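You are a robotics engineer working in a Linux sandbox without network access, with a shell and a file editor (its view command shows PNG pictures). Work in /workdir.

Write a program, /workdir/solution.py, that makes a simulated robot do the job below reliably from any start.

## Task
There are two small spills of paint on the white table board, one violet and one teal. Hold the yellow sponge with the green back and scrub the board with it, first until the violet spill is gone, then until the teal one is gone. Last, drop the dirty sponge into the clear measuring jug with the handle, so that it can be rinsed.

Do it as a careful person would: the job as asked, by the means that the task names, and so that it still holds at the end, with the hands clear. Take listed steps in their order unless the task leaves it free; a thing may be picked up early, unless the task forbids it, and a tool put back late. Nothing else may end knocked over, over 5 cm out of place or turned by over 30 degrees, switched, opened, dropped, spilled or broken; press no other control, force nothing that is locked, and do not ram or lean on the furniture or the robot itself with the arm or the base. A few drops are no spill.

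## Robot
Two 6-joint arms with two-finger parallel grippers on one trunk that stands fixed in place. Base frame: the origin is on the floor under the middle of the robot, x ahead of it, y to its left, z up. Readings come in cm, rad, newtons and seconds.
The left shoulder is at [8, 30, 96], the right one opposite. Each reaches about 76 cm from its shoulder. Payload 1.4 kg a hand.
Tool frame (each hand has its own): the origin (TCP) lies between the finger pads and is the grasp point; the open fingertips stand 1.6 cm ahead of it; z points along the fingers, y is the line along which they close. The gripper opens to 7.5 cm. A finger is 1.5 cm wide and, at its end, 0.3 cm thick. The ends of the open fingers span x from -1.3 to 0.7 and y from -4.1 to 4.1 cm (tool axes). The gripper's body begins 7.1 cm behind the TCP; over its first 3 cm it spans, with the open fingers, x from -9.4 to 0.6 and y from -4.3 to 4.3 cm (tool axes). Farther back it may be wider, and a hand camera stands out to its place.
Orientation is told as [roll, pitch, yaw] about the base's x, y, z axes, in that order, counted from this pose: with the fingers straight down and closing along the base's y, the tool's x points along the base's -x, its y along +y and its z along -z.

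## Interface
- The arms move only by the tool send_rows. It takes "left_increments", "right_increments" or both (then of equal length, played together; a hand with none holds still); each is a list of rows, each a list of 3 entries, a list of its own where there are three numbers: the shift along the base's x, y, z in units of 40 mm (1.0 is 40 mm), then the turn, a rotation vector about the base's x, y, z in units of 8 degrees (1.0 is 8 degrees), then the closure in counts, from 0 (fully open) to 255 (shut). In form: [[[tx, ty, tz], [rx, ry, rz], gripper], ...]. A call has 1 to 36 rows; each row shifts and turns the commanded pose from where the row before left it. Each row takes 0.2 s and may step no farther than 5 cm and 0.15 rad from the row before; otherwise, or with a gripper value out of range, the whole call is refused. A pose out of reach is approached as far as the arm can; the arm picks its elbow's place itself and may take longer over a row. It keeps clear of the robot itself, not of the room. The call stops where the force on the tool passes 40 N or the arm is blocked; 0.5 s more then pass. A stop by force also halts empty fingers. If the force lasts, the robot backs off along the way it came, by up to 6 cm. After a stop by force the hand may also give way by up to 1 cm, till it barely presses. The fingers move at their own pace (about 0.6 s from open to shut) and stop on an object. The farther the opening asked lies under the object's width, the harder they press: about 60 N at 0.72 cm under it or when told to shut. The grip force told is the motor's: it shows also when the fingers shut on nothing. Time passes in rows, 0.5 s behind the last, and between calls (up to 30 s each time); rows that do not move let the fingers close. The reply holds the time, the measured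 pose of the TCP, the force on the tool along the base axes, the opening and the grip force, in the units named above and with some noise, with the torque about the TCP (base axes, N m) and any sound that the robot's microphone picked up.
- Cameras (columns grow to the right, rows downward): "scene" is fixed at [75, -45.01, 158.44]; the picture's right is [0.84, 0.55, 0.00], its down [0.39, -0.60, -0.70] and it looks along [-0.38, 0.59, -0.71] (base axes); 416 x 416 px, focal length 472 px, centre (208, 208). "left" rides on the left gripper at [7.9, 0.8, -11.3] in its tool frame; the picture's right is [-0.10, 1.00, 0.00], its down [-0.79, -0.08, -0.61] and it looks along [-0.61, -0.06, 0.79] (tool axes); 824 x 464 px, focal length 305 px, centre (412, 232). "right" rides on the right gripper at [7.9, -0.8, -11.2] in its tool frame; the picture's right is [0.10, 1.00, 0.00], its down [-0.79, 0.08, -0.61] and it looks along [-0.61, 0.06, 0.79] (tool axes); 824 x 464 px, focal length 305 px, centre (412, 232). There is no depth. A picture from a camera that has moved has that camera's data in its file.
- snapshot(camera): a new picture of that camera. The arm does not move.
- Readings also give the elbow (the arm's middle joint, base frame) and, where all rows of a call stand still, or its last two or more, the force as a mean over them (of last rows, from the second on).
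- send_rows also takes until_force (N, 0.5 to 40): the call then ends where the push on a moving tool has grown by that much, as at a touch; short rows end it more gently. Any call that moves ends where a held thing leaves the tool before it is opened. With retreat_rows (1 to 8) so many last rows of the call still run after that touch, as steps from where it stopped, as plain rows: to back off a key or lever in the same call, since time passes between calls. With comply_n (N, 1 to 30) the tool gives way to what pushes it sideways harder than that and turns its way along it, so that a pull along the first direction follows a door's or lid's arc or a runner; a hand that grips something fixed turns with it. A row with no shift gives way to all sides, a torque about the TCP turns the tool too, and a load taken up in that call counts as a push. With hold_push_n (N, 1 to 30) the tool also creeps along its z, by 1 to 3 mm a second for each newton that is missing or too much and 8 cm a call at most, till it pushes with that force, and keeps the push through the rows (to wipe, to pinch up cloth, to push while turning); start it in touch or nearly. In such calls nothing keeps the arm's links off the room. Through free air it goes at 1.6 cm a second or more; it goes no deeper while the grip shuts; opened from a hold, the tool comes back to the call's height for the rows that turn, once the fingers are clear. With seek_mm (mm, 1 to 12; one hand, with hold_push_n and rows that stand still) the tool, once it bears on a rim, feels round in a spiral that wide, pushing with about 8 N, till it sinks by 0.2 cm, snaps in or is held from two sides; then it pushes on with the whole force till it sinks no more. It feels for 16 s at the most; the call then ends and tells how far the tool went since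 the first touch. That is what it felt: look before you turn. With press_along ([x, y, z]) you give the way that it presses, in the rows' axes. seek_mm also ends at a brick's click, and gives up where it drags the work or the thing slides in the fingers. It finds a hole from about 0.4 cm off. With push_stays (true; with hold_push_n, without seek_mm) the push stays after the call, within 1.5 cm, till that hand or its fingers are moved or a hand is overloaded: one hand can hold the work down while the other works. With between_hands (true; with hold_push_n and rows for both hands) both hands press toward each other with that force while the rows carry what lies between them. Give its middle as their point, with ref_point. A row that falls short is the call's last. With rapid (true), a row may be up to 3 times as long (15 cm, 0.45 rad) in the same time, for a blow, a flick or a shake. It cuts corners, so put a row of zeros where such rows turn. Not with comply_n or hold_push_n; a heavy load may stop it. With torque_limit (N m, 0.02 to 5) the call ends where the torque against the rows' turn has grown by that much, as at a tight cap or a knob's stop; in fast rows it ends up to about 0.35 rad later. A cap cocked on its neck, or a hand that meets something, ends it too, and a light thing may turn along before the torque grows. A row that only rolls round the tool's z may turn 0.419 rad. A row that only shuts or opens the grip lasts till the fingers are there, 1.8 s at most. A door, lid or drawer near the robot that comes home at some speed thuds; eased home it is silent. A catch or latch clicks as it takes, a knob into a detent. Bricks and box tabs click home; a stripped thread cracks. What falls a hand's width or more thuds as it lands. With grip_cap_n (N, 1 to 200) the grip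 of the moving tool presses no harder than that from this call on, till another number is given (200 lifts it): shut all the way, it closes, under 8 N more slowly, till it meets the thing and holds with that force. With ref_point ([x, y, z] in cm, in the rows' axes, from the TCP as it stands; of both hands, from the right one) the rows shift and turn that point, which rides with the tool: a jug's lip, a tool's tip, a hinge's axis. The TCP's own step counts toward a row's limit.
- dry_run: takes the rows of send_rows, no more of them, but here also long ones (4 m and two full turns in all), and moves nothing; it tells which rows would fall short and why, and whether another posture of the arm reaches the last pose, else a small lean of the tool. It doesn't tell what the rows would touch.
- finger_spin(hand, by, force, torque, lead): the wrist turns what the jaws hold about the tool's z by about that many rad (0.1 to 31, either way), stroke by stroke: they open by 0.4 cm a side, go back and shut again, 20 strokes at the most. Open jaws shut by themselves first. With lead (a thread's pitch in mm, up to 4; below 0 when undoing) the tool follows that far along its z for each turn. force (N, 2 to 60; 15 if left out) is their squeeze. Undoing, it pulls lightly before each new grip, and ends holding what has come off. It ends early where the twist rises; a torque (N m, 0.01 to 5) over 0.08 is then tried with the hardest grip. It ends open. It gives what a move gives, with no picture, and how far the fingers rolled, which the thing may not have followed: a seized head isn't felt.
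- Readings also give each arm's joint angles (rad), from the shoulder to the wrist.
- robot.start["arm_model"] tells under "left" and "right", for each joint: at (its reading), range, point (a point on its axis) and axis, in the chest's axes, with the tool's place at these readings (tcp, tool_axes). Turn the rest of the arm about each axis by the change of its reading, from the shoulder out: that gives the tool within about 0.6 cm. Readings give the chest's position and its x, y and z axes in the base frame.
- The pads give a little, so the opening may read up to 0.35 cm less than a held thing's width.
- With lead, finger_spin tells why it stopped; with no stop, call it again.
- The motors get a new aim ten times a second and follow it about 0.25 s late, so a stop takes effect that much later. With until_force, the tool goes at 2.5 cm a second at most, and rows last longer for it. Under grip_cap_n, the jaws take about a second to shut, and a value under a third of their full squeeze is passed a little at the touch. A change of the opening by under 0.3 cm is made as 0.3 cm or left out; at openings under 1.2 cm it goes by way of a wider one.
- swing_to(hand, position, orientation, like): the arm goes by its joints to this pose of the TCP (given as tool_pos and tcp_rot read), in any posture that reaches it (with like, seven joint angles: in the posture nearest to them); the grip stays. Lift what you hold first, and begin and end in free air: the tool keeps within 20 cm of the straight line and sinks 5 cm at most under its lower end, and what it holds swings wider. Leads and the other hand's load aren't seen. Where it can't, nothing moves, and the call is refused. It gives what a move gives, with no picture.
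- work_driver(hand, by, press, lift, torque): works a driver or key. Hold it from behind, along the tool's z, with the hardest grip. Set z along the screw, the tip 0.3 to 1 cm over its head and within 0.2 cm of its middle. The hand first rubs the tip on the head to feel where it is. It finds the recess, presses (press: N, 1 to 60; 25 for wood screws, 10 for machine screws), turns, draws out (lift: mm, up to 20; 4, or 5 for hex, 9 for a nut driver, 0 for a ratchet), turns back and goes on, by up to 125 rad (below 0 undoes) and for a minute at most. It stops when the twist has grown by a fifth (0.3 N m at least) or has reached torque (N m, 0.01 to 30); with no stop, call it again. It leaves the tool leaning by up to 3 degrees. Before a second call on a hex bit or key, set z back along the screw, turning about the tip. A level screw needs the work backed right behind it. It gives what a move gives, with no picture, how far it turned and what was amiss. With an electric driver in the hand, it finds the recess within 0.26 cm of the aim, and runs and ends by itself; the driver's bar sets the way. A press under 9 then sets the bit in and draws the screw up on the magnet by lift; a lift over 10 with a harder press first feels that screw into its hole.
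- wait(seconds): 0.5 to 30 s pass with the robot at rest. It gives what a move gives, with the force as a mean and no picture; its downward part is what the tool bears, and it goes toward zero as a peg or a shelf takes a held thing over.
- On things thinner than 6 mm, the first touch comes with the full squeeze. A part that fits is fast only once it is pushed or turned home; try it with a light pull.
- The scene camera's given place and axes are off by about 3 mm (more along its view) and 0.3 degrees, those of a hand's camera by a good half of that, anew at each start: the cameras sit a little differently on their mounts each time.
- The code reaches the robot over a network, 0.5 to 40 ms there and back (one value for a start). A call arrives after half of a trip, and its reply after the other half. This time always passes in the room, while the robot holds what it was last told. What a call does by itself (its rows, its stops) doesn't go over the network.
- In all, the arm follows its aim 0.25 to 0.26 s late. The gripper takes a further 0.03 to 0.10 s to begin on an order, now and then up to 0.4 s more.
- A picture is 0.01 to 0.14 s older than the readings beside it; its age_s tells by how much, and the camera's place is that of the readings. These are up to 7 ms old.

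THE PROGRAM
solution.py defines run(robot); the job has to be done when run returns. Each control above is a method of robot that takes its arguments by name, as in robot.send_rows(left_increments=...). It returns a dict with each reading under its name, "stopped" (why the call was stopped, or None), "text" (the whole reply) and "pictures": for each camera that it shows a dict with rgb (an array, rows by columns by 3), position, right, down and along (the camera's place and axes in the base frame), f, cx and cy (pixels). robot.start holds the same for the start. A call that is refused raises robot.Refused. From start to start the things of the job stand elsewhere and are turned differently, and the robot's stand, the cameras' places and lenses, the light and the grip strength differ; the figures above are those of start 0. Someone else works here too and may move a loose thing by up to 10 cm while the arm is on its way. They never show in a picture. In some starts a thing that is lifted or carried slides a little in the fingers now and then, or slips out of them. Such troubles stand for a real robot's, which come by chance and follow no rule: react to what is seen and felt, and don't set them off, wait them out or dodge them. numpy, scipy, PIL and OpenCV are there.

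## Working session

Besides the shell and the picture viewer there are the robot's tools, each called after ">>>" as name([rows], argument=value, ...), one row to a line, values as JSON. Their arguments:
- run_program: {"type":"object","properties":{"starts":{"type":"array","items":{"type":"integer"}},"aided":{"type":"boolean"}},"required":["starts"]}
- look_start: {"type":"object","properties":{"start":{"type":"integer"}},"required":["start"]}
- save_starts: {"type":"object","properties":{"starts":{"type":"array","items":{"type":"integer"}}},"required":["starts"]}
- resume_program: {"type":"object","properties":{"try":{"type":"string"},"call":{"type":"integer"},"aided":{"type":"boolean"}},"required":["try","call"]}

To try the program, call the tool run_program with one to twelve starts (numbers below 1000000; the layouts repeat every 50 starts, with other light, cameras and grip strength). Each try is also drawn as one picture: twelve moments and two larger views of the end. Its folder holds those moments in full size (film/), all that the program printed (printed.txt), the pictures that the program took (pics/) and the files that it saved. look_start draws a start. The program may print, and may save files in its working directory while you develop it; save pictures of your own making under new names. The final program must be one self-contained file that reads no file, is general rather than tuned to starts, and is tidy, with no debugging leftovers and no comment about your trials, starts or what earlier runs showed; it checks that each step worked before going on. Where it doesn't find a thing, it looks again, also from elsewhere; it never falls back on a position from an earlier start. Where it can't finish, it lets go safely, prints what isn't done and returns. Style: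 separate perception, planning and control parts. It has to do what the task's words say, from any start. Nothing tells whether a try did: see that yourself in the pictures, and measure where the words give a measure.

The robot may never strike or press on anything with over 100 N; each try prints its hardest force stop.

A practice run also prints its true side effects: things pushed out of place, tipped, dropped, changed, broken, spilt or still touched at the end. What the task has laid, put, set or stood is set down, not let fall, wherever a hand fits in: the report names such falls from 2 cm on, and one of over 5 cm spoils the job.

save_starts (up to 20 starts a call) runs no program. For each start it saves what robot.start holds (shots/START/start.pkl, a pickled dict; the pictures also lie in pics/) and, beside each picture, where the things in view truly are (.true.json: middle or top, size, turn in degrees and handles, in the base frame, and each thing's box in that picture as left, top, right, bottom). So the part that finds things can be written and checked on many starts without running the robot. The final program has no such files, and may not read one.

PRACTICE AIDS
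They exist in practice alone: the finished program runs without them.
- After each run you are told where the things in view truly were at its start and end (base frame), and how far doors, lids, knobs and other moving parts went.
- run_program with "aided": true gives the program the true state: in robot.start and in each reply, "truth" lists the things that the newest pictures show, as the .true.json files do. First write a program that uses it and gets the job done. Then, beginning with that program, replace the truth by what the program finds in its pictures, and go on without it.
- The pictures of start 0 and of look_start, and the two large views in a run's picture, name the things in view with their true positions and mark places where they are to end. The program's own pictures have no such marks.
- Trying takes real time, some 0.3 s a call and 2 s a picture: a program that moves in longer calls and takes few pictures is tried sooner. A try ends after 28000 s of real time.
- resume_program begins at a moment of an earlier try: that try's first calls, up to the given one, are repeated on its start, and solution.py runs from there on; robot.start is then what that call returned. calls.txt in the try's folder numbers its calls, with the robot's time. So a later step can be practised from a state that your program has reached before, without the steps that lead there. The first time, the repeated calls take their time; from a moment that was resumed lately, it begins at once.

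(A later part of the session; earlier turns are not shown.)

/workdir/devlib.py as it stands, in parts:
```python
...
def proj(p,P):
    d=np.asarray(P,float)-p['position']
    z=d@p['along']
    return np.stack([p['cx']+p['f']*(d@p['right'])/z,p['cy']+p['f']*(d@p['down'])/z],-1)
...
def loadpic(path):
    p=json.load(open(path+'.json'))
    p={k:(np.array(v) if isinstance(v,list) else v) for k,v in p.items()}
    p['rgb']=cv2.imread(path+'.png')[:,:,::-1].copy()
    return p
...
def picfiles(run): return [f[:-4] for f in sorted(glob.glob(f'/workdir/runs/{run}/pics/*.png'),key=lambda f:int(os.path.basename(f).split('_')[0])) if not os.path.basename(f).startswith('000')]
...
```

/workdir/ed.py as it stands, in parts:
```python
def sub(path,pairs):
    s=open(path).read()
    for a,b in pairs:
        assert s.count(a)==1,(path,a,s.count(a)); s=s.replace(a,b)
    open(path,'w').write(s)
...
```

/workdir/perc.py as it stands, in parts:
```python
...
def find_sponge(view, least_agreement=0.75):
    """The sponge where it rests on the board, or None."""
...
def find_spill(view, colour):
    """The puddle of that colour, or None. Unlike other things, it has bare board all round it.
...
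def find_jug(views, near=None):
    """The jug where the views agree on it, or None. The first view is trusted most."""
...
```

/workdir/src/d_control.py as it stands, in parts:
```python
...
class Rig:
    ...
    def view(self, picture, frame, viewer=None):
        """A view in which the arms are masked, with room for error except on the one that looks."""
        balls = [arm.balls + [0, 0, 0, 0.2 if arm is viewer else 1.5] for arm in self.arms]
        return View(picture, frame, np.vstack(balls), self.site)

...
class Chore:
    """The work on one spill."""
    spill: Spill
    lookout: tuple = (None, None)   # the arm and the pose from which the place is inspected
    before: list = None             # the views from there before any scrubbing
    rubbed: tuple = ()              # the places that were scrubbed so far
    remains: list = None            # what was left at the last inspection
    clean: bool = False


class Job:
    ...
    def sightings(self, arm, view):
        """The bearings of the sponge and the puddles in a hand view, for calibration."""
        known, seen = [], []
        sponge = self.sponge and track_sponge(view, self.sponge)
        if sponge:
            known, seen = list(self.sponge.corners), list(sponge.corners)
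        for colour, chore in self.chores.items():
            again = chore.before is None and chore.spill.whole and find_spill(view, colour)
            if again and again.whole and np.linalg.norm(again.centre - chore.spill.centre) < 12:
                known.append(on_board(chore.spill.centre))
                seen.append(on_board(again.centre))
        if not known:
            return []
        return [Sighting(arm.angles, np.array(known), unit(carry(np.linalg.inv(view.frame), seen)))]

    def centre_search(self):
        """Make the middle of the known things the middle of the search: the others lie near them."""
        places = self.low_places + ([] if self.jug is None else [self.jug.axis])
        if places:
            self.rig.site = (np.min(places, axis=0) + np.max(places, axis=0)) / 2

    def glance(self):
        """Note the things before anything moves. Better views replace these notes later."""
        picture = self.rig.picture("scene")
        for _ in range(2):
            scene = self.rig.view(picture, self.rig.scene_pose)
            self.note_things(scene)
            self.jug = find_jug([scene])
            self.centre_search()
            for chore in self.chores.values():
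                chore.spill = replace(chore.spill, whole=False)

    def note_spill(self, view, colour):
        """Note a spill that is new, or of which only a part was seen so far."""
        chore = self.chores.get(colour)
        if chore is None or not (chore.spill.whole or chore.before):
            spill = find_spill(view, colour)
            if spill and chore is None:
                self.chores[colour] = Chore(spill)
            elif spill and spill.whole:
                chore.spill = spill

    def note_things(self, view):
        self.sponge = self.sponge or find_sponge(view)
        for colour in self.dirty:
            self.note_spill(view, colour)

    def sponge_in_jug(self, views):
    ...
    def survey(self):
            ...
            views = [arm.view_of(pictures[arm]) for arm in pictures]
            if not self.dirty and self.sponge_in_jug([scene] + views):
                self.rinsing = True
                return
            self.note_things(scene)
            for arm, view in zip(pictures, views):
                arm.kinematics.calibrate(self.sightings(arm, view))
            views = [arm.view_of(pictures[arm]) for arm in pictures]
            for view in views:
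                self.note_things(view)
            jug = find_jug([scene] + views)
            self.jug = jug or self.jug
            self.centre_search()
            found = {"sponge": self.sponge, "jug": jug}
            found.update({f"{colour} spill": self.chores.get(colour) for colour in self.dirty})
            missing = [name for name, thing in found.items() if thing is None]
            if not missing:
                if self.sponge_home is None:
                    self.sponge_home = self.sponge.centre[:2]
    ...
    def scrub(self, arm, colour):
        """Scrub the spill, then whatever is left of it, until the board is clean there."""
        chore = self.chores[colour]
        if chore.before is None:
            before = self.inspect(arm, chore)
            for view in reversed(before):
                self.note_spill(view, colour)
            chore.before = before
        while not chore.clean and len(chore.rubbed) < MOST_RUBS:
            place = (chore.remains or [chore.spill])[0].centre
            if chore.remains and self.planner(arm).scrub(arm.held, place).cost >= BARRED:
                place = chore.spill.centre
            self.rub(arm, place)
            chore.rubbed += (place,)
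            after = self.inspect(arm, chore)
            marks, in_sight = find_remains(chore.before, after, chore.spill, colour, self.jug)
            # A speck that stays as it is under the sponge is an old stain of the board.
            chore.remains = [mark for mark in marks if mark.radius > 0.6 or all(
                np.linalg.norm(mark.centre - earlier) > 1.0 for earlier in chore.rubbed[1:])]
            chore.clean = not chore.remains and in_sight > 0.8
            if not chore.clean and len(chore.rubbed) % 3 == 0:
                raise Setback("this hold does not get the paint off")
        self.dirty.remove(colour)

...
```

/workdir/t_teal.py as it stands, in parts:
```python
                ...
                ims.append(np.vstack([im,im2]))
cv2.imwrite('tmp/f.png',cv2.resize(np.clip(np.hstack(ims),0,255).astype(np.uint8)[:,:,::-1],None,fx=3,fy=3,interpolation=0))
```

View /workdir/tmp/m_a.png

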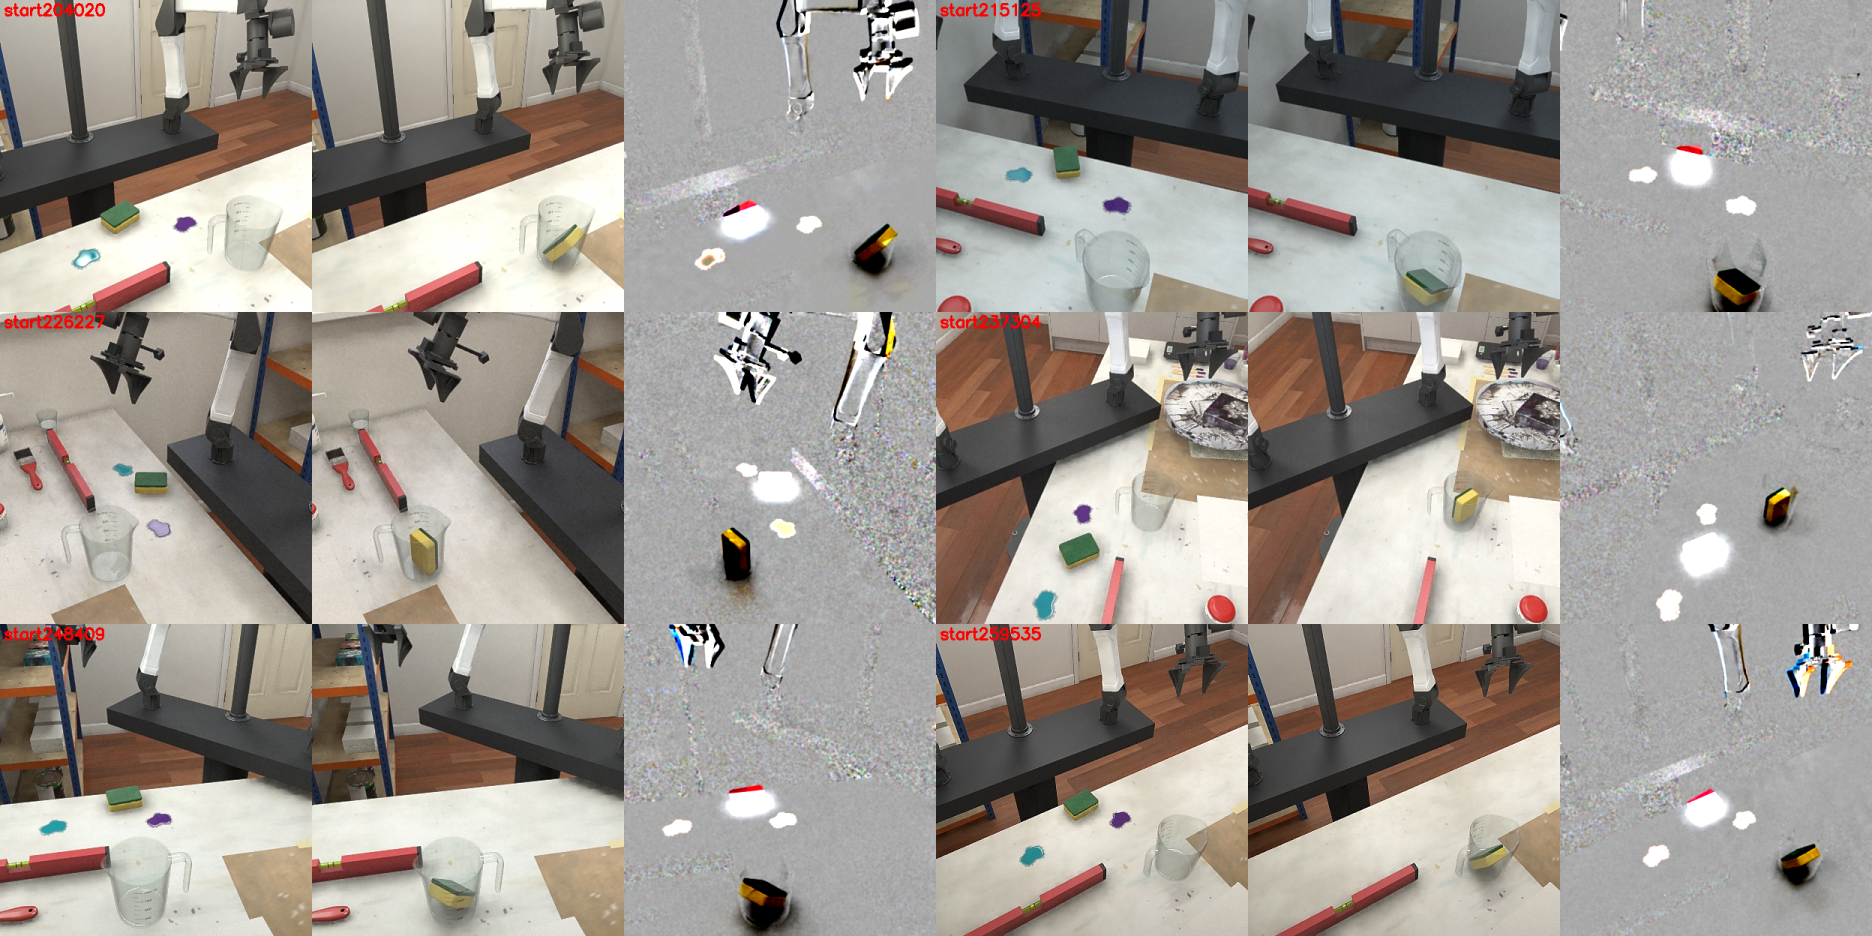

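View /workdir/tmp/m_b.png

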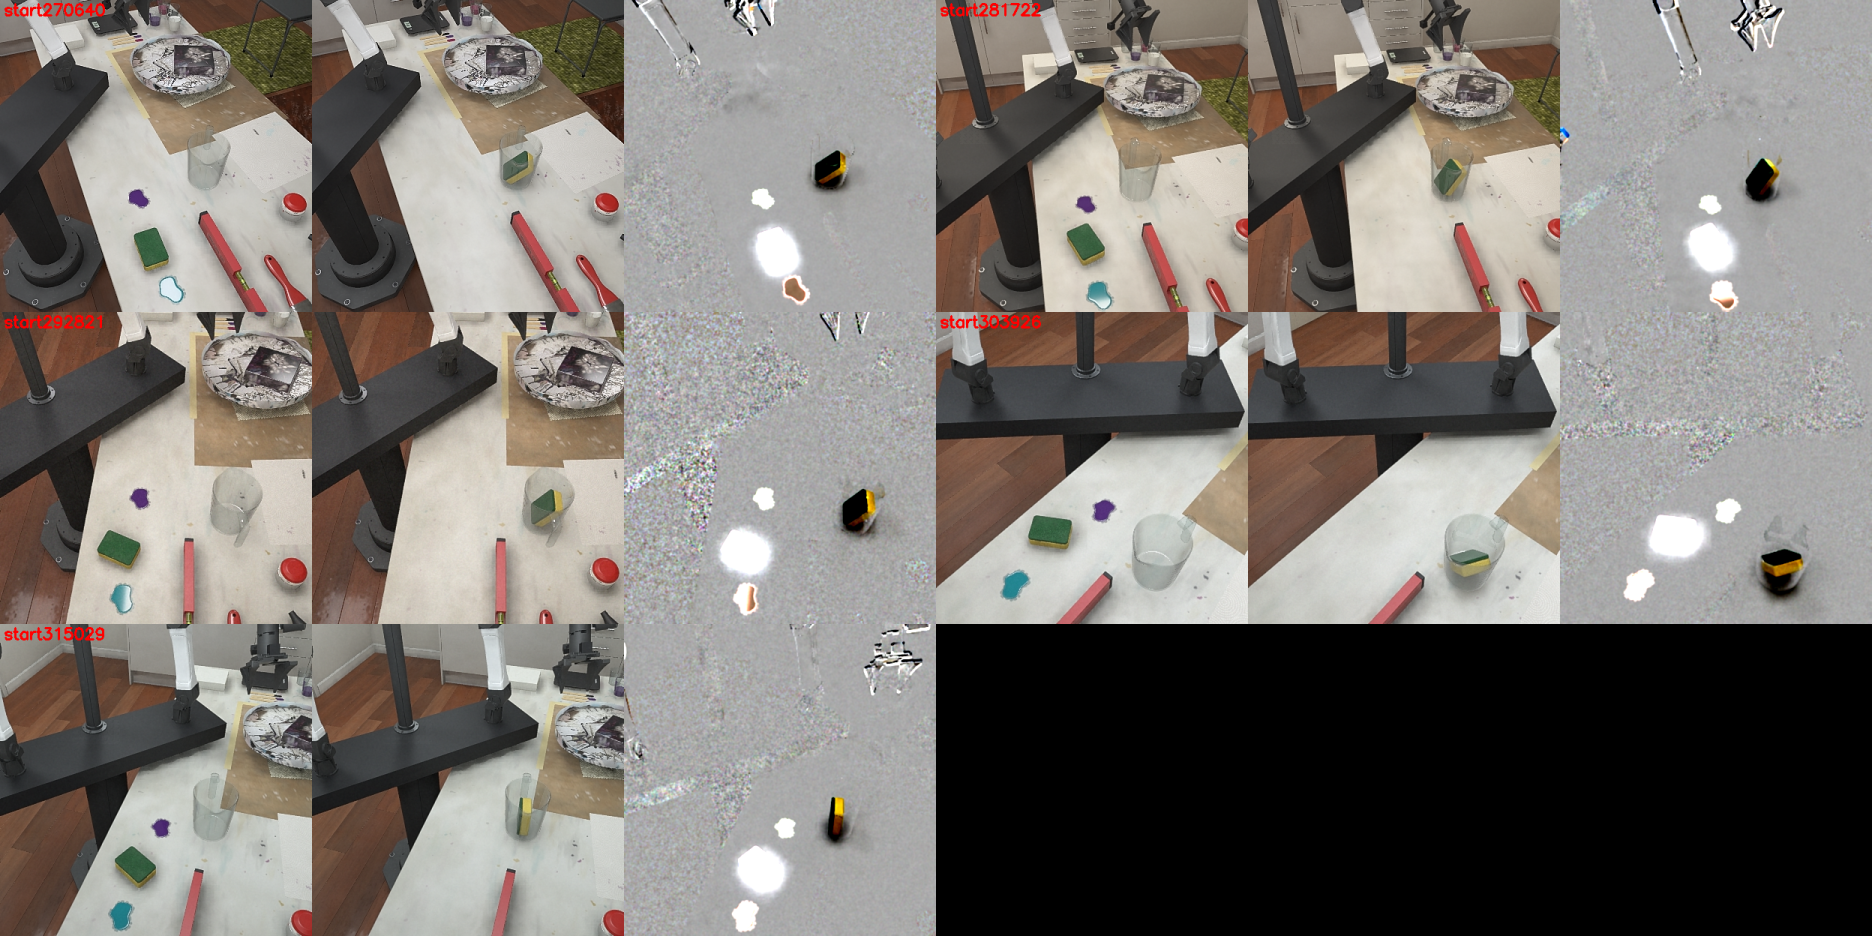

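View /workdir/tmp/m2.png

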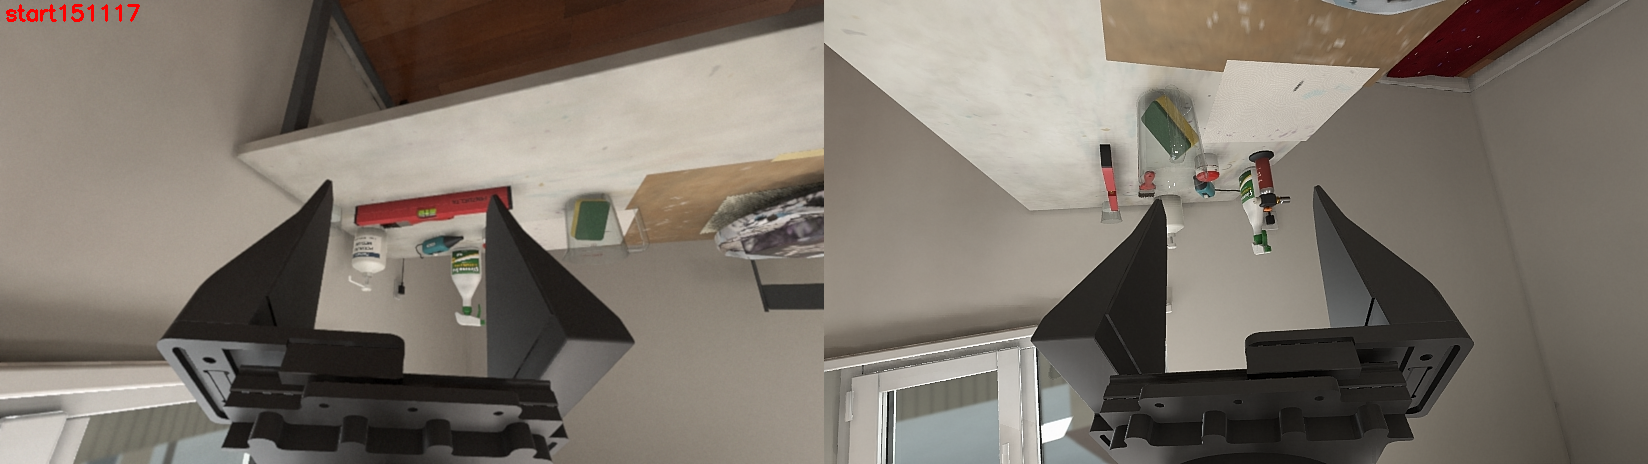

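```bash
cd /workdir && python3 - <<'E'
from ed import *
sub(D,[
('''        """Note the things before anything moves. Better views replace these notes later."""
        picture = self.rig.picture("scene")
        for _ in range(2):
            scene = self.rig.view(picture, self.rig.scene_pose)
            self.note_things(scene)
            self.jug = find_jug([scene])
            self.centre_search()
            for chore in self.chores.values():
                chore.spill = replace(chore.spill, whole=False)

    def note_spill(self, view, colour):
        """Note a spill that is new, or of which only a part was seen so far."""
        chore = self.chores.get(colour)
        if chore is None or not (chore.spill.whole or chore.before):
            spill = find_spill(view, colour)
            if spill and chore is None:
                self.chores[colour] = Chore(spill)
            elif spill and spill.whole:
                chore.spill = spill

    def note_things(self, view):
        self.sponge = self.sponge or find_sponge(view)
        for colour in self.dirty:
            self.note_spill(view, colour)
''','''        """Note the things before anything moves, and look once more round those that were found."""
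        picture = self.rig.picture("scene")
        for _ in range(2):
            scene = self.rig.view(picture, self.rig.scene_pose)
            self.note_things(scene, exact=False)
            self.jug = find_jug([scene])
            self.centre_search()

    def note_spill(self, view, colour, exact=True):
        """Note a spill that is new, or that no exact view has shown as a whole so far."""
        chore = self.chores.get(colour)
        if chore is None or (exact and not chore.settled):
            spill = find_spill(view, colour)
            if spill and (chore is None or spill.whole):
                chore = self.chores.setdefault(colour, Chore(spill))
                chore.spill, chore.settled = spill, exact and spill.whole

    def note_things(self, view, exact=True):
        self.sponge = self.sponge or find_sponge(view)
        for colour in self.dirty:
            self.note_spill(view, colour, exact)
'''),
('''    spill: Spill
    lookout: tuple''','''    spill: Spill
    settled: bool = False           # the spill's place is known well and is not noted anew
    lookout: tuple'''),
('''            again = chore.before is None and chore.spill.whole and find_spill(view, colour)''',
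 '''            again = chore.before is None and chore.settled and find_spill(view, colour)'''),
('''            for view in views:
                self.note_things(view)
''','''            for view in views:
                self.note_things(view, exact=False)
'''),
('''            chore.before = before
''','''            chore.before, chore.settled = before, True
'''),
])
E
grep -n "whole" src/d_control.py; ./build.sh final; awk 'length>106' src/*.py; python3 t_glance.py | tail -22
```

```text
262:            if again and again.whole and np.linalg.norm(again.centre - chore.spill.centre) < 12:
285:        """Note a spill that is new, or that no exact view has shown as a whole so far."""
289:            if spill and (chore is None or spill.whole):
291:                chore.spill, chore.settled = spill, exact and spill.whole
548:    # ---- The whole job ----
1655 solution.py
256 [40.  4.] [46. -4.] 19 ['SPONGE WRONG']
326177 [31. -1.] [ 35. -33.] 18 []
400027 [ 31. -22.] [ 35. -32.] 19 ['TEAL WRONG [0.2 2.6]']
400077 [ 30. -25.] [ 35. -32.] 18 []
400127 [ 31. -21.] [ 35. -33.] 18 []
400177 [ 31. -22.] [ 35. -32.] 18 []
400227 [ 30. -20.] [ 28. -36.] 20 ['jug none']
400277 [ 31. -25.] [ 34. -34.] 18 ['SPONGE WRONG']
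400327 [ 29. -20.] [ 27. -36.] 21 ['jug none']
400377 [ 29. -23.] [ 27. -36.] 21 ['jug none']
400427 [ 31. -22.] [ 35. -33.] 17 []
400477 [ 31. -22.] [ 36. -32.] 18 []
400527 [ 29. -25.] [ 36. -26.] 24 ['SPONGE WRONG', 'teal none']
400577 [ 29. -21.] [ 27. -36.] 20 ['jug none']
400627 [ 39. -15.] [ 35. -32.] 18 []
400677 [ 30. -21.] [ 35. -33.] 17 []
400727 [ 35. -23.] [ 37. -33.] 17 ['sponge none']
400777 [ 30. -20.] [ 27. -36.] 21 ['jug none']
400827 [ 30. -19.] [ 27. -36.] 20 ['jug none']
400877 [ 31. -21.] [ 35. -33.] 17 []
400927 [ 31. -23.] [ 35. -32.] 18 []
97 farthest thing from the new middle 31 middles [ 27. -36.] [60. 10.]
```

>>> run_program(starts=[326177,400627,400727,400527,400227,151117,411009,422021,433018,444040,455025,466006])

```text
start 326177: the program ran to its end; ended at 190 s after 120 calls; force stops 0; side effects: none; picture: runs/041_start326177/film.png
truly, at the start (base frame, cm): sponge middle [24.2, -38.4, 77.6]; measuring jug middle [47.9, -16.3, 83.2], turned -22.0 degrees; spirit level middle [43.5, -56.0, 78.6], turned -90.0 degrees; paint tray middle [67.5, 30.0, 81.1], turned to 0.0 degrees (shut 0.0, open 360.0); turntable middle [67.2, 29.9, 77.9], turned -90.0 degrees; dial middle [68.0, -43.0, 80.8], turned to 0.0 degrees (shut 0.0, open 355.0); cream grip mat middle [69.8, 27.0, 76.2], turned -80.0 degrees; wet bloom painting middle [72.2, 27.7, 83.6], turned -115.0 degrees; timer middle [68.0, -43.0, 77.7], turned -90.0 degrees; flat brush middle [54.0, -63.0, 76.8], turned -90.0 degrees; magenta-tipped stir stick middle [56.5, 63.5, 76.1], turned -4.0 degrees; paper towel middle [77.7, -19.6, 76.0], its own corners [[62.7, -6.7, 76.1], [64.9, -34.6, 76.0], [92.7, -32.4, 76.0], [90.5, -4.6, 76.1]], 100%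 lying open; violet-tipped stir stick middle [57.0, 66.5, 76.1], turned 2.0 degrees; gas knob of the torch middle [80.6, -42.0, 89.0], turned to 0.0 degrees (shut 0.0, open 90.0); black-tipped stir stick middle [56.0, 69.7, 76.1], turned -1.0 degrees
truly, at the end (base frame, cm): sponge middle [46.5, -16.2, 81.1]; measuring jug middle [47.9, -16.3, 83.2], turned -22.0 degrees; spirit level middle [43.5, -56.0, 78.6], turned -90.0 degrees; flat brush middle [54.0, -63.0, 76.8], turned -90.0 degrees
truly, parts that move: paint tray turns from 0 (shut) to 360 (open) degrees: 0 at the start, 0 to 0 on the way, 0 at the end; dial turns from 0 (shut) to 355 (open) degrees: 0 at the start, 0 to 0 on the way, 0 at the end; gas knob of the torch turns from 0 (shut) to 90 (open) degrees: 0 at the start, 0 to 0 on the way, 0 at the end; medium pump slides from 0 (shut) to 13 (open) mm: -0 at the start, -0 to -0 on the way, -0 at the end
Both spills are gone and the sponge is in the jug.

start 400627: the program ran to its end; ended at 694 s after 424 calls; force stops 0; side effects: none; picture: runs/041_start400627/film.png
truly, at the start (base frame, cm): sponge middle [24.2, -38.4, 77.6]; measuring jug middle [47.9, -16.3, 83.2], turned -22.0 degrees; spirit level middle [43.5, -56.0, 78.6], turned -90.0 degrees; paint tray middle [67.5, 30.0, 81.1], turned to 0.0 degrees (shut 0.0, open 360.0); turntable middle [67.2, 29.9, 77.9], turned -90.0 degrees; dial middle [68.0, -43.0, 80.8], turned to 0.0 degrees (shut 0.0, open 355.0); cream grip mat middle [69.8, 27.0, 76.2], turned -80.0 degrees; wet bloom painting middle [72.2, 27.7, 83.6], turned -115.0 degrees; timer middle [68.0, -43.0, 77.7], turned -90.0 degrees; flat brush middle [54.0, -63.0, 76.8], turned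 -90.0 degrees; magenta-tipped stir stick middle [56.5, 63.5, 76.1], turned -4.0 degrees; paper towel middle [77.7, -19.6, 76.0], its own corners [[62.7, -6.7, 76.1], [64.9, -34.6, 76.0], [92.7, -32.4, 76.0], [90.5, -4.6, 76.1]], 100% lying open; violet-tipped stir stick middle [57.0, 66.5, 76.1], turned 2.0 degrees; gas knob of the torch middle [80.6, -42.0, 89.0], turned to 0.0 degrees (shut 0.0, open 90.0); black-tipped stir stick middle [56.0, 69.7, 76.1], turned -1.0 degrees
truly, at the end (base frame, cm): sponge middle [22.2, -34.6, 77.6]; measuring jug middle [47.9, -16.3, 83.2], turned -22.0 degrees; spirit level middle [43.5, -56.0, 78.6], turned -90.0 degrees; flat brush middle [54.0, -63.0, 76.8], turned -90.0 degrees
truly, parts that move: paint tray turns from 0 (shut) to 360 (open) degrees: 0 at the start, 0 to 0 on the way, 0 at the end; dial turns from 0 (shut) to 355 (open) degrees: 0 at the start, 0 to 0 on the way, 0 at the end; gas knob of the torch turns from 0 (shut) to 90 (open) degrees: 0 at the start, 0 to 0 on the way, 0 at the end; medium pump slides from 0 (shut) to 13 (open) mm: -0 at the start, -0 to -0 on the way, -0 at the end
Setback: the hand camera does not get a good look at the sponge
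Setback: the sponge was moved
Setback: the hand camera does not get a good look at the sponge
Setback: the sponge was moved
Setback: the sponge was moved
Setback: the sponge is not where it was
Setback: this hold does not get the paint off
Setback: no hand can touch the sponge
Setback: no hand can touch the sponge
Setback: no hand can touch the sponge
Setback: the hand does not come to bear on the board
Setback: no hand can get at the sponge
Setback: no hand can get at the sponge
Setback: no hand can get at the sponge
Setback: no hand can get at the sponge
Setback: no hand can get at the sponge
Not done: the violet spill is not seen to be gone; the teal spill is not seen to be gone; the sponge is not seen in the jug.

start 400727: the program ran to its end; ended at 190 s after 119 calls; force stops 0; side effects: none; picture: runs/041_start400727/film.png
truly, at the start (base frame, cm): sponge middle [24.2, -38.4, 77.6]; measuring jug middle [47.9, -16.3, 83.2], turned -22.0 degrees; spirit level middle [43.5, -56.0, 78.6], turned -90.0 degrees; paint tray middle [67.5, 30.0, 81.1], turned to 0.0 degrees (shut 0.0, open 360.0); turntable middle [67.2, 29.9, 77.9], turned -90.0 degrees; cream grip mat middle [69.8, 27.0, 76.2], turned -80.0 degrees; wet bloom painting middle [72.2, 27.7, 83.6], turned -115.0 degrees; timer middle [68.0, -43.0, 77.7], turned -90.0 degrees; flat brush middle [54.0, -63.0, 76.8], turned -90.0 degrees; magenta-tipped stir stick middle [56.5, 63.5, 76.1], turned -4.0 degrees; paper towel middle [77.7, -19.6, 76.0], its own corners [[62.7, -6.7, 76.1], [64.9, -34.6, 76.0], [92.7, -32.4, 76.0], [90.5, -4.6, 76.1]], 100% lying open; violet-tipped stir stick middle [57.0, 66.5, 76.1], turned 2.0 degrees; black-tipped stir stick middle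 [56.0, 69.7, 76.1], turned -1.0 degrees
truly, at the end (base frame, cm): sponge middle [45.6, -15.4, 81.1]; measuring jug middle [47.9, -16.3, 83.2], turned -22.0 degrees; spirit level middle [43.5, -56.0, 78.6], turned -90.0 degrees; flat brush middle [54.0, -63.0, 76.8], turned -90.0 degrees
truly, parts that move: paint tray turns from 0 (shut) to 360 (open) degrees: 0 at the start, 0 to 0 on the way, 0 at the end; dial turns from 0 (shut) to 355 (open) degrees: 0 at the start, 0 to 0 on the way, 0 at the end; medium pump slides from 0 (shut) to 13 (open) mm: -0 at the start, -0 to -0 on the way, -0 at the end; gas knob of the torch turns from 0 (shut) to 90 (open) degrees: 0 at the start, 0 to 0 on the way, 0 at the end
Both spills are gone and the sponge is in the jug.

start 400527: the program ran to its end; ended at 195 s after 122 calls; force stops 0; side effects: none; picture: runs/041_start400527/film.png
truly, at the start (base frame, cm): sponge middle [24.2, -38.4, 77.6]; measuring jug middle [47.9, -16.3, 83.2], turned -22.0 degrees; spirit level middle [43.5, -56.0, 78.6], turned -90.0 degrees; paint tray middle [67.5, 30.0, 81.1], turned to 0.0 degrees (shut 0.0, open 360.0); turntable middle [67.2, 29.9, 77.9], turned -90.0 degrees; cream grip mat middle [69.8, 27.0, 76.2], turned -80.0 degrees; wet bloom painting middle [72.2, 27.7, 83.6], turned -115.0 degrees; timer middle [68.0, -43.0, 77.7], turned -90.0 degrees; flat brush middle [54.0, -63.0, 76.8], turned -90.0 degrees; magenta-tipped stir stick middle [56.5, 63.5, 76.1], turned -4.0 degrees; paper towel middle [77.7, -19.6, 76.0], its own corners [[62.7, -6.7, 76.1], [64.9, -34.6, 76.0], [92.7, -32.4, 76.0], [90.5, -4.6, 76.1]], 100% lying open; violet-tipped stir stick middle [57.0,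 66.5, 76.1], turned 2.0 degrees; black-tipped stir stick middle [56.0, 69.7, 76.1], turned -1.0 degrees
truly, at the end (base frame, cm): sponge middle [46.1, -16.1, 81.1]; measuring jug middle [47.9, -16.3, 83.2], turned -22.0 degrees; spirit level middle [43.5, -56.0, 78.6], turned -90.0 degrees; flat brush middle [54.0, -63.0, 76.8], turned -90.0 degrees
truly, parts that move: paint tray turns from 0 (shut) to 360 (open) degrees: 0 at the start, 0 to 0 on the way, 0 at the end; dial turns from 0 (shut) to 355 (open) degrees: 0 at the start, 0 to 0 on the way, 0 at the end; medium pump slides from 0 (shut) to 13 (open) mm: -0 at the start, -0 to -0 on the way, -0 at the end; gas knob of the torch turns from 0 (shut) to 90 (open) degrees: 0 at the start, 0 to 0 on the way, 0 at the end
Both spills are gone and the sponge is in the jug.

start 400227: the program ran to its end; ended at 253 s after 145 calls; force stops 0; side effects: none; picture: runs/041_start400227/film.png
truly, at the start (base frame, cm): sponge middle [24.2, -38.4, 77.6]; measuring jug middle [47.9, -16.3, 83.2], turned -22.0 degrees; spirit level middle [43.5, -56.0, 78.6], turned -90.0 degrees; paint tray middle [67.5, 30.0, 81.1], turned to 0.0 degrees (shut 0.0, open 360.0); turntable middle [67.2, 29.9, 77.9], turned -90.0 degrees; dial middle [68.0, -43.0, 80.8], turned to 0.0 degrees (shut 0.0, open 355.0); cream grip mat middle [69.8, 27.0, 76.2], turned -80.0 degrees; wet bloom painting middle [72.2, 27.7, 83.6], turned -115.0 degrees; timer middle [68.0, -43.0, 77.7], turned -90.0 degrees; flat brush middle [54.0, -63.0, 76.8], turned -90.0 degrees; magenta-tipped stir stick middle [56.5, 63.5, 76.1], turned -4.0 degrees; paper towel middle [77.7, -19.6, 76.0], its own corners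 [[62.7, -6.7, 76.1], [64.9, -34.6, 76.0], [92.7, -32.4, 76.0], [90.5, -4.6, 76.1]], 100% lying open; violet-tipped stir stick middle [57.0, 66.5, 76.1], turned 2.0 degrees; black-tipped stir stick middle [56.0, 69.7, 76.1], turned -1.0 degrees
truly, at the end (base frame, cm): sponge middle [45.7, -16.6, 81.1]; measuring jug middle [47.9, -16.3, 83.2], turned -22.0 degrees
truly, parts that move: paint tray turns from 0 (shut) to 360 (open) degrees: 0 at the start, 0 to 0 on the way, 0 at the end; dial turns from 0 (shut) to 355 (open) degrees: 0 at the start, 0 to 0 on the way, 0 at the end; medium pump slides from 0 (shut) to 13 (open) mm: -0 at the start, -0 to -0 on the way, -0 at the end; gas knob of the torch turns from 0 (shut) to 90 (open) degrees: 0 at the start, 0 to 0 on the way, 0 at the end
Both spills are gone and the sponge is in the jug.

start 151117: the program ran to its end; ended at 203 s after 132 calls; force stops 0; side effects: none; picture: runs/041_start151117/film.png
truly, at the start (base frame, cm): sponge middle [47.5, -16.5, 77.6]; measuring jug middle [58.3, 19.1, 83.2], turned 138.0 degrees; paint tray middle [33.6, 61.9, 81.1], turned to 0.0 degrees (shut 0.0, open 360.0); wet bloom painting middle [38.5, 63.5, 83.6], turned -70.0 degrees; cream grip mat middle [37.3, 61.4, 76.2], turned -35.0 degrees; paper towel middle [75.8, 34.0, 76.0], its own corners [[56.2, 32.5, 76.1], [77.4, 14.4, 76.0], [95.5, 35.6, 76.0], [74.3, 53.7, 76.1]], 100% lying open; spirit level middle [77.4, -15.9, 78.6], turned -45.0 degrees
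truly, at the end (base frame, cm): sponge middle [59.5, 18.8, 81.1]; measuring jug middle [58.3, 19.1, 83.2], turned 138.0 degrees; paint tray middle [33.6, 61.9, 81.1], turned to 0.0 degrees (shut 0.0, open 360.0); wet bloom painting middle [38.5, 63.5, 83.6], turned -70.0 degrees; turntable middle [33.4, 61.6, 77.9], turned -45.0 degrees; cream grip mat middle [37.3, 61.4, 76.2], turned -35.0 degrees
truly, parts that move: paint tray turns from 0 (shut) to 360 (open) degrees: 0 at the start, 0 to 0 on the way, 0 at the end; dial turns from 0 (shut) to 355 (open) degrees: 0 at the start, 0 to 0 on the way, 0 at the end; medium pump slides from 0 (shut) to 13 (open) mm: -0 at the start, -0 to -0 on the way, -0 at the end; gas knob of the torch turns from 0 (shut) to 90 (open) degrees: 0 at the start, 0 to 0 on the way, 0 at the end
Both spills are gone and the sponge is in the jug.

start 411009: the program ran to its end; ended at 282 s after 191 calls; force stops 0; side effects: none; picture: runs/041_start411009/film.png
truly, at the start (base frame, cm): sponge middle [47.2, -10.3, 77.6]; measuring jug middle [70.9, 15.6, 83.2], turned 136.0 degrees; paint tray middle [37.1, 65.5, 81.1], turned to 0.0 degrees (shut 0.0, open 360.0); cream grip mat middle [40.9, 65.0, 76.2], turned -35.0 degrees; paper towel middle [79.4, 37.6, 76.0], its own corners [[59.7, 36.0, 76.1], [80.9, 17.9, 76.0], [99.0, 39.1, 76.0], [77.8, 57.2, 76.1]], 100% lying open
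truly, at the end (base frame, cm): sponge middle [73.1, 14.3, 81.2]; measuring jug middle [70.9, 15.6, 83.2], turned 136.0 degrees; paint tray middle [37.1, 65.5, 81.1], turned to 0.0 degrees (shut 0.0, open 360.0); wet bloom painting middle [42.1, 67.0, 83.6], turned -70.0 degrees; turntable middle [37.0, 65.1, 77.9], turned -45.0 degrees; cream grip mat middle [40.9, 65.0, 76.2], turned -35.0 degrees
truly, parts that move: paint tray turns from 0 (shut) to 360 (open) degrees: 0 at the start, 0 to 0 on the way, 0 at the end; dial turns from 0 (shut) to 355 (open) degrees: 0 at the start, 0 to 0 on the way, 0 at the end; medium pump slides from 0 (shut) to 13 (open) mm: -0 at the start, -0 to -0 on the way, -0 at the end; spray cleaner trigger turns from 0 (shut) to 20 (open) degrees: -0 at the start, -0 to -0 on the way, -0 at the end
Setback: this hold does not reach the jug
Both spills are gone and the sponge is in the jug.

start 422021: the program ran to its end; ended at 199 s after 131 calls; force stops 0; side effects: none; picture: runs/041_start422021/film.png
truly, at the start (base frame, cm): sponge middle [49.1, -12.3, 77.6]; measuring jug middle [62.6, 14.7, 83.2], turned -38.0 degrees; paper towel middle [72.3, 37.6, 76.0], its own corners [[52.6, 36.0, 76.1], [73.9, 17.9, 76.0], [92.0, 39.1, 76.0], [70.8, 57.2, 76.1]], 100% lying open; paint tray middle [30.0, 65.5, 81.1], turned to 0.0 degrees (shut 0.0, open 360.0); cream grip mat middle [33.8, 65.0, 76.2], turned -35.0 degrees; spirit level middle [73.9, -12.4, 78.6], turned -45.0 degrees
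truly, at the end (base frame, cm): sponge middle [61.7, 15.7, 80.9]; measuring jug middle [62.6, 14.7, 83.2], turned -38.0 degrees; wet bloom painting middle [35.0, 67.0, 83.6], turned -70.0 degrees; paint tray middle [30.0, 65.5, 81.1], turned to 0.0 degrees (shut 0.0, open 360.0); cream grip mat middle [33.8, 65.0, 76.2], turned -35.0 degrees
truly, parts that move: paint tray turns from 0 (shut) to 360 (open) degrees: 0 at the start, 0 to 0 on the way, 0 at the end; dial turns from 0 (shut) to 355 (open) degrees: 0 at the start, 0 to 0 on the way, 0 at the end; gas knob of the torch turns from 0 (shut) to 90 (open) degrees: 0 at the start, 0 to 0 on the way, 0 at the end; igniter of the torch slides from 0 (shut) to 4 (open) mm: -0 at the start, -0 to -0 on the way, -0 at the end; spray cleaner trigger turns from 0 (shut) to 20 (open) degrees: -0 at the start, -0 to -0 on the way, -0 at the end
Both spills are gone and the sponge is in the jug.

start 433018: the program ran to its end; ended at 207 s after 133 calls; force stops 0; side effects: none; picture: runs/041_start433018/film.png
truly, at the start (base frame, cm): sponge middle [54.1, 0.9, 77.6]; measuring jug middle [58.8, 20.0, 83.2], turned 57.0 degrees; paper towel middle [75.8, 41.1, 76.0], its own corners [[56.2, 39.6, 76.1], [77.4, 21.4, 76.0], [95.5, 42.7, 76.0], [74.3, 60.8, 76.1]], 100% lying open; paint tray middle [33.6, 69.0, 81.1], turned to 0.0 degrees (shut 0.0, open 360.0); cream grip mat middle [37.3, 68.5, 76.2], turned -35.0 degrees; wet bloom painting middle [38.5, 70.6, 83.6], turned -70.0 degrees; spirit level middle [77.4, -8.8, 78.6], turned -45.0 degrees
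truly, at the end (base frame, cm): sponge middle [57.6, 19.5, 81.2]; measuring jug middle [58.8, 20.0, 83.2], turned 57.0 degrees; paint tray middle [33.6, 69.0, 81.1], turned to 0.0 degrees (shut 0.0, open 360.0); wet bloom painting middle [38.5, 70.6, 83.6], turned -70.0 degrees; turntable middle [33.4, 68.7, 77.9], turned -45.0 degrees; cream grip mat middle [37.3, 68.5, 76.2], turned -35.0 degrees
truly, parts that move: paint tray turns from 0 (shut) to 360 (open) degrees: 0 at the start, 0 to 0 on the way, 0 at the end; dial turns from 0 (shut) to 355 (open) degrees: 0 at the start, 0 to 0 on the way, 0 at the end; medium pump slides from 0 (shut) to 13 (open) mm: -0 at the start, -0 to -0 on the way, -0 at the end; blower switch slides from 0 (shut) to 14 (open) mm: 0 at the start, 0 to 0 on the way, 0 at the end; gas knob of the torch turns from 0 (shut) to 90 (open) degrees: 0 at the start, 0 to 0 on the way, 0 at the end; igniter of the torch slides from 0 (shut) to 4 (open) mm: -0 at the start, -0 to -0 on the way, -0 at the end
Both spills are gone and the sponge is in the jug.

start 444040: the program ran to its end; ended at 208 s after 134 calls; force stops 0; side effects: none; picture: runs/041_start444040/film.png
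truly, at the start (base frame, cm): sponge middle [57.4, -11.9, 77.6]; measuring jug middle [62.4, 18.5, 83.2], turned 104.0 degrees; paint tray middle [37.1, 65.5, 81.1], turned to 0.0 degrees (shut 0.0, open 360.0); cream grip mat middle [40.9, 65.0, 76.2], turned -35.0 degrees; wet bloom painting middle [42.1, 67.0, 83.6], turned -70.0 degrees; paper towel middle [79.4, 37.6, 76.0], its own corners [[59.7, 36.0, 76.1], [80.9, 17.9, 76.0], [99.0, 39.1, 76.0], [77.8, 57.2, 76.1]], 100% lying open
truly, at the end (base frame, cm): sponge middle [62.0, 17.4, 81.2]; measuring jug middle [62.4, 18.5, 83.2], turned 104.0 degrees; paint tray middle [37.1, 65.5, 81.1], turned to 0.0 degrees (shut 0.0, open 360.0); wet bloom painting middle [42.1, 67.0, 83.6], turned -70.0 degrees; turntable middle [37.0, 65.1, 77.9], turned -45.0 degrees; cream grip mat middle [40.9, 65.0, 76.2], turned -35.0 degrees
truly, parts that move: paint tray turns from 0 (shut) to 360 (open) degrees: 0 at the start, 0 to 0 on the way, 0 at the end; dial turns from 0 (shut) to 355 (open) degrees: 0 at the start, 0 to 0 on the way, 0 at the end; medium pump slides from 0 (shut) to 13 (open) mm: -0 at the start, -0 to -0 on the way, -0 at the end; gas knob of the torch turns from 0 (shut) to 90 (open) degrees: 0 at the start, 0 to 0 on the way, 0 at the end; igniter of the torch slides from 0 (shut) to 4 (open) mm: -0 at the start, -0 to -0 on the way, -0 at the end; spray cleaner trigger turns from 0 (shut) to 20 (open) degrees: -0 at the start, -0 to -0 on the way, -0 at the end
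Both spills are gone and the sponge is in the jug.

start 455025: the program ran to its end; ended at 213 s after 129 calls; force stops 0; side effects: none; picture: runs/041_start455025/film.png
truly, at the start (base frame, cm): sponge middle [30.8, -4.0, 77.6]; measuring jug middle [62.9, 17.2, 83.2], turned -118.0 degrees; spirit level middle [53.5, -21.0, 78.6], turned -90.0 degrees; cup of varnish middle [52.0, -48.0, 79.6], turned -90.0 degrees; flat brush middle [64.0, -28.0, 76.8], turned -90.0 degrees; jug of pouring medium middle [72.0, -46.0, 83.3], turned -90.0 degrees; blower switch middle [82.0, -26.9, 81.4], slid to 0.0 (shut 0.0, open 1.4); paint blower middle [80.5, -24.1, 78.5], turned -62.0 degrees; dial middle [78.0, -8.0, 80.8], turned to 0.0 degrees (shut 0.0, open 355.0)
truly, at the end (base frame, cm): sponge middle [64.0, 18.2, 81.1]; measuring jug middle [62.9, 17.2, 83.2], turned -118.0 degrees; cup of varnish middle [52.0, -48.0, 79.6], turned -90.0 degrees; spirit level middle [53.5, -21.0, 78.6], turned -90.0 degrees; medium pump middle [70.1, -46.0, 93.9], slid to -0.0 (shut 0.0, open 1.3)
truly, parts that move: blower switch slides from 0 (shut) to 14 (open) mm: 0 at the start, 0 to 0 on the way, 0 at the end; dial turns from 0 (shut) to 355 (open) degrees: 0 at the start, 0 to 0 on the way, 0 at the end; medium pump slides from 0 (shut) to 13 (open) mm: -0 at the start, -0 to -0 on the way, -0 at the end; gas knob of the torch turns from 0 (shut) to 90 (open) degrees: 0 at the start, 0 to 0 on the way, 0 at the end; igniter of the torch slides from 0 (shut) to 4 (open) mm: -0 at the start, -0 to -0 on the way, -0 at the end
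Both spills are gone and the sponge is in the jug.

start 466006: the program ran to its end; ended at 201 s after 132 calls; force stops 0; side effects: none; picture: runs/041_start466006/film.png
truly, at the start (base frame, cm): sponge middle [49.4, -11.5, 77.6]; measuring jug middle [53.3, 13.1, 83.2], turned 38.0 degrees; paper towel middle [68.8, 34.0, 76.0], its own corners [[49.1, 32.5, 76.1], [70.3, 14.4, 76.0], [88.4, 35.6, 76.0], [67.2, 53.7, 76.1]], 100% lying open; spirit level middle [70.4, -15.9, 78.6], turned -45.0 degrees; cream grip mat middle [30.3, 61.4, 76.2], turned -35.0 degrees; paint tray middle [26.5, 61.9, 81.1], turned to 0.0 degrees (shut 0.0, open 360.0); dial middle [78.5, 10.6, 80.8], turned to 0.0 degrees (shut 0.0, open 355.0); timer middle [78.5, 10.6, 77.7], turned -45.0 degrees
truly, at the end (base frame, cm): sponge middle [51.2, 12.5, 81.1]; measuring jug middle [53.3, 13.1, 83.2], turned 38.0 degrees; wet bloom painting middle [31.5, 63.5, 83.6], turned -70.0 degrees; paint tray middle [26.5, 61.9, 81.1], turned to 0.0 degrees (shut 0.0, open 360.0); cream grip mat middle [30.3, 61.4, 76.2], turned -35.0 degrees
truly, parts that move: paint tray turns from 0 (shut) to 360 (open) degrees: 0 at the start, 0 to 0 on the way, 0 at the end; dial turns from 0 (shut) to 355 (open) degrees: 0 at the start, 0 to 0 on the way, 0 at the end; gas knob of the torch turns from 0 (shut) to 90 (open) degrees: 0 at the start, 0 to 0 on the way, 0 at the end; igniter of the torch slides from 0 (shut) to 4 (open) mm: -0 at the start, -0 to -0 on the way, -0 at the end; spray cleaner trigger turns from 0 (shut) to 20 (open) degrees: -0 at the start, -0 to -0 on the way, -0 at the end
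Both spills are gone and the sponge is in the jug.
```

```bash
cd /workdir && python3 - <<'E'
from devlib import *
fs=picfiles('041_start400627'); sc=[f for f in fs if f.endswith('scene')]
print(len(fs),len(sc)); print(' '.join(os.path.basename(f) for f in fs[:110]))
ims=[]
for f in sc[:12]:
    im=cv2.imread(f+'.png'); cv2.putText(im,os.path.basename(f),(5,20),0,0.7,(0,0,255),2); ims.append(im)
cv2.imwrite('tmp/f.png',np.vstack([np.hstack(ims[i:i+4]) for i in range(0,12,4)]))
p=loadpic(sc[0]); print(p['position'],p['along'],p['f'])
E
```

```text
192 47
001_scene 008_scene 009_right 010_left 013_right 015_right 018_right 020_right 023_right 025_right 028_right 030_scene 031_right 032_left 033_scene 034_right 035_left 039_scene 040_right 041_left 046_right 049_right 051_right 054_right 056_right 059_right 061_right 064_scene 065_right 066_left 067_scene 068_right 069_left 072_right 074_right 077_right 079_right 082_right 084_right 087_right 089_scene 090_right 091_left 092_scene 093_right 094_left 098_scene 099_right 100_left 105_right 107_right 110_right 112_right 115_right 117_right 119_right 122_scene 123_right 124_left 127_scene 128_right 129_left 132_scene 133_right 134_left 136_right 139_right 141_right 143_right 145_right 148_right 150_right 152_scene 153_right 154_left 157_scene 158_right 159_left 162_scene 163_right 164_left 167_scene 168_right 169_left 173_right 176_right 178_right 180_right 182_right 185_right 187_right 189_scene 190_right 191_left 194_scene 195_right 196_left 200_scene 201_left 202_right 204_scene 205_right 206_left 209_scene 210_left 211_right 213_right 215_right 217_right 219_right
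[-24.58 -25.08 168.19] [ 0.6571  0.1016 -0.7469] 399.3
```

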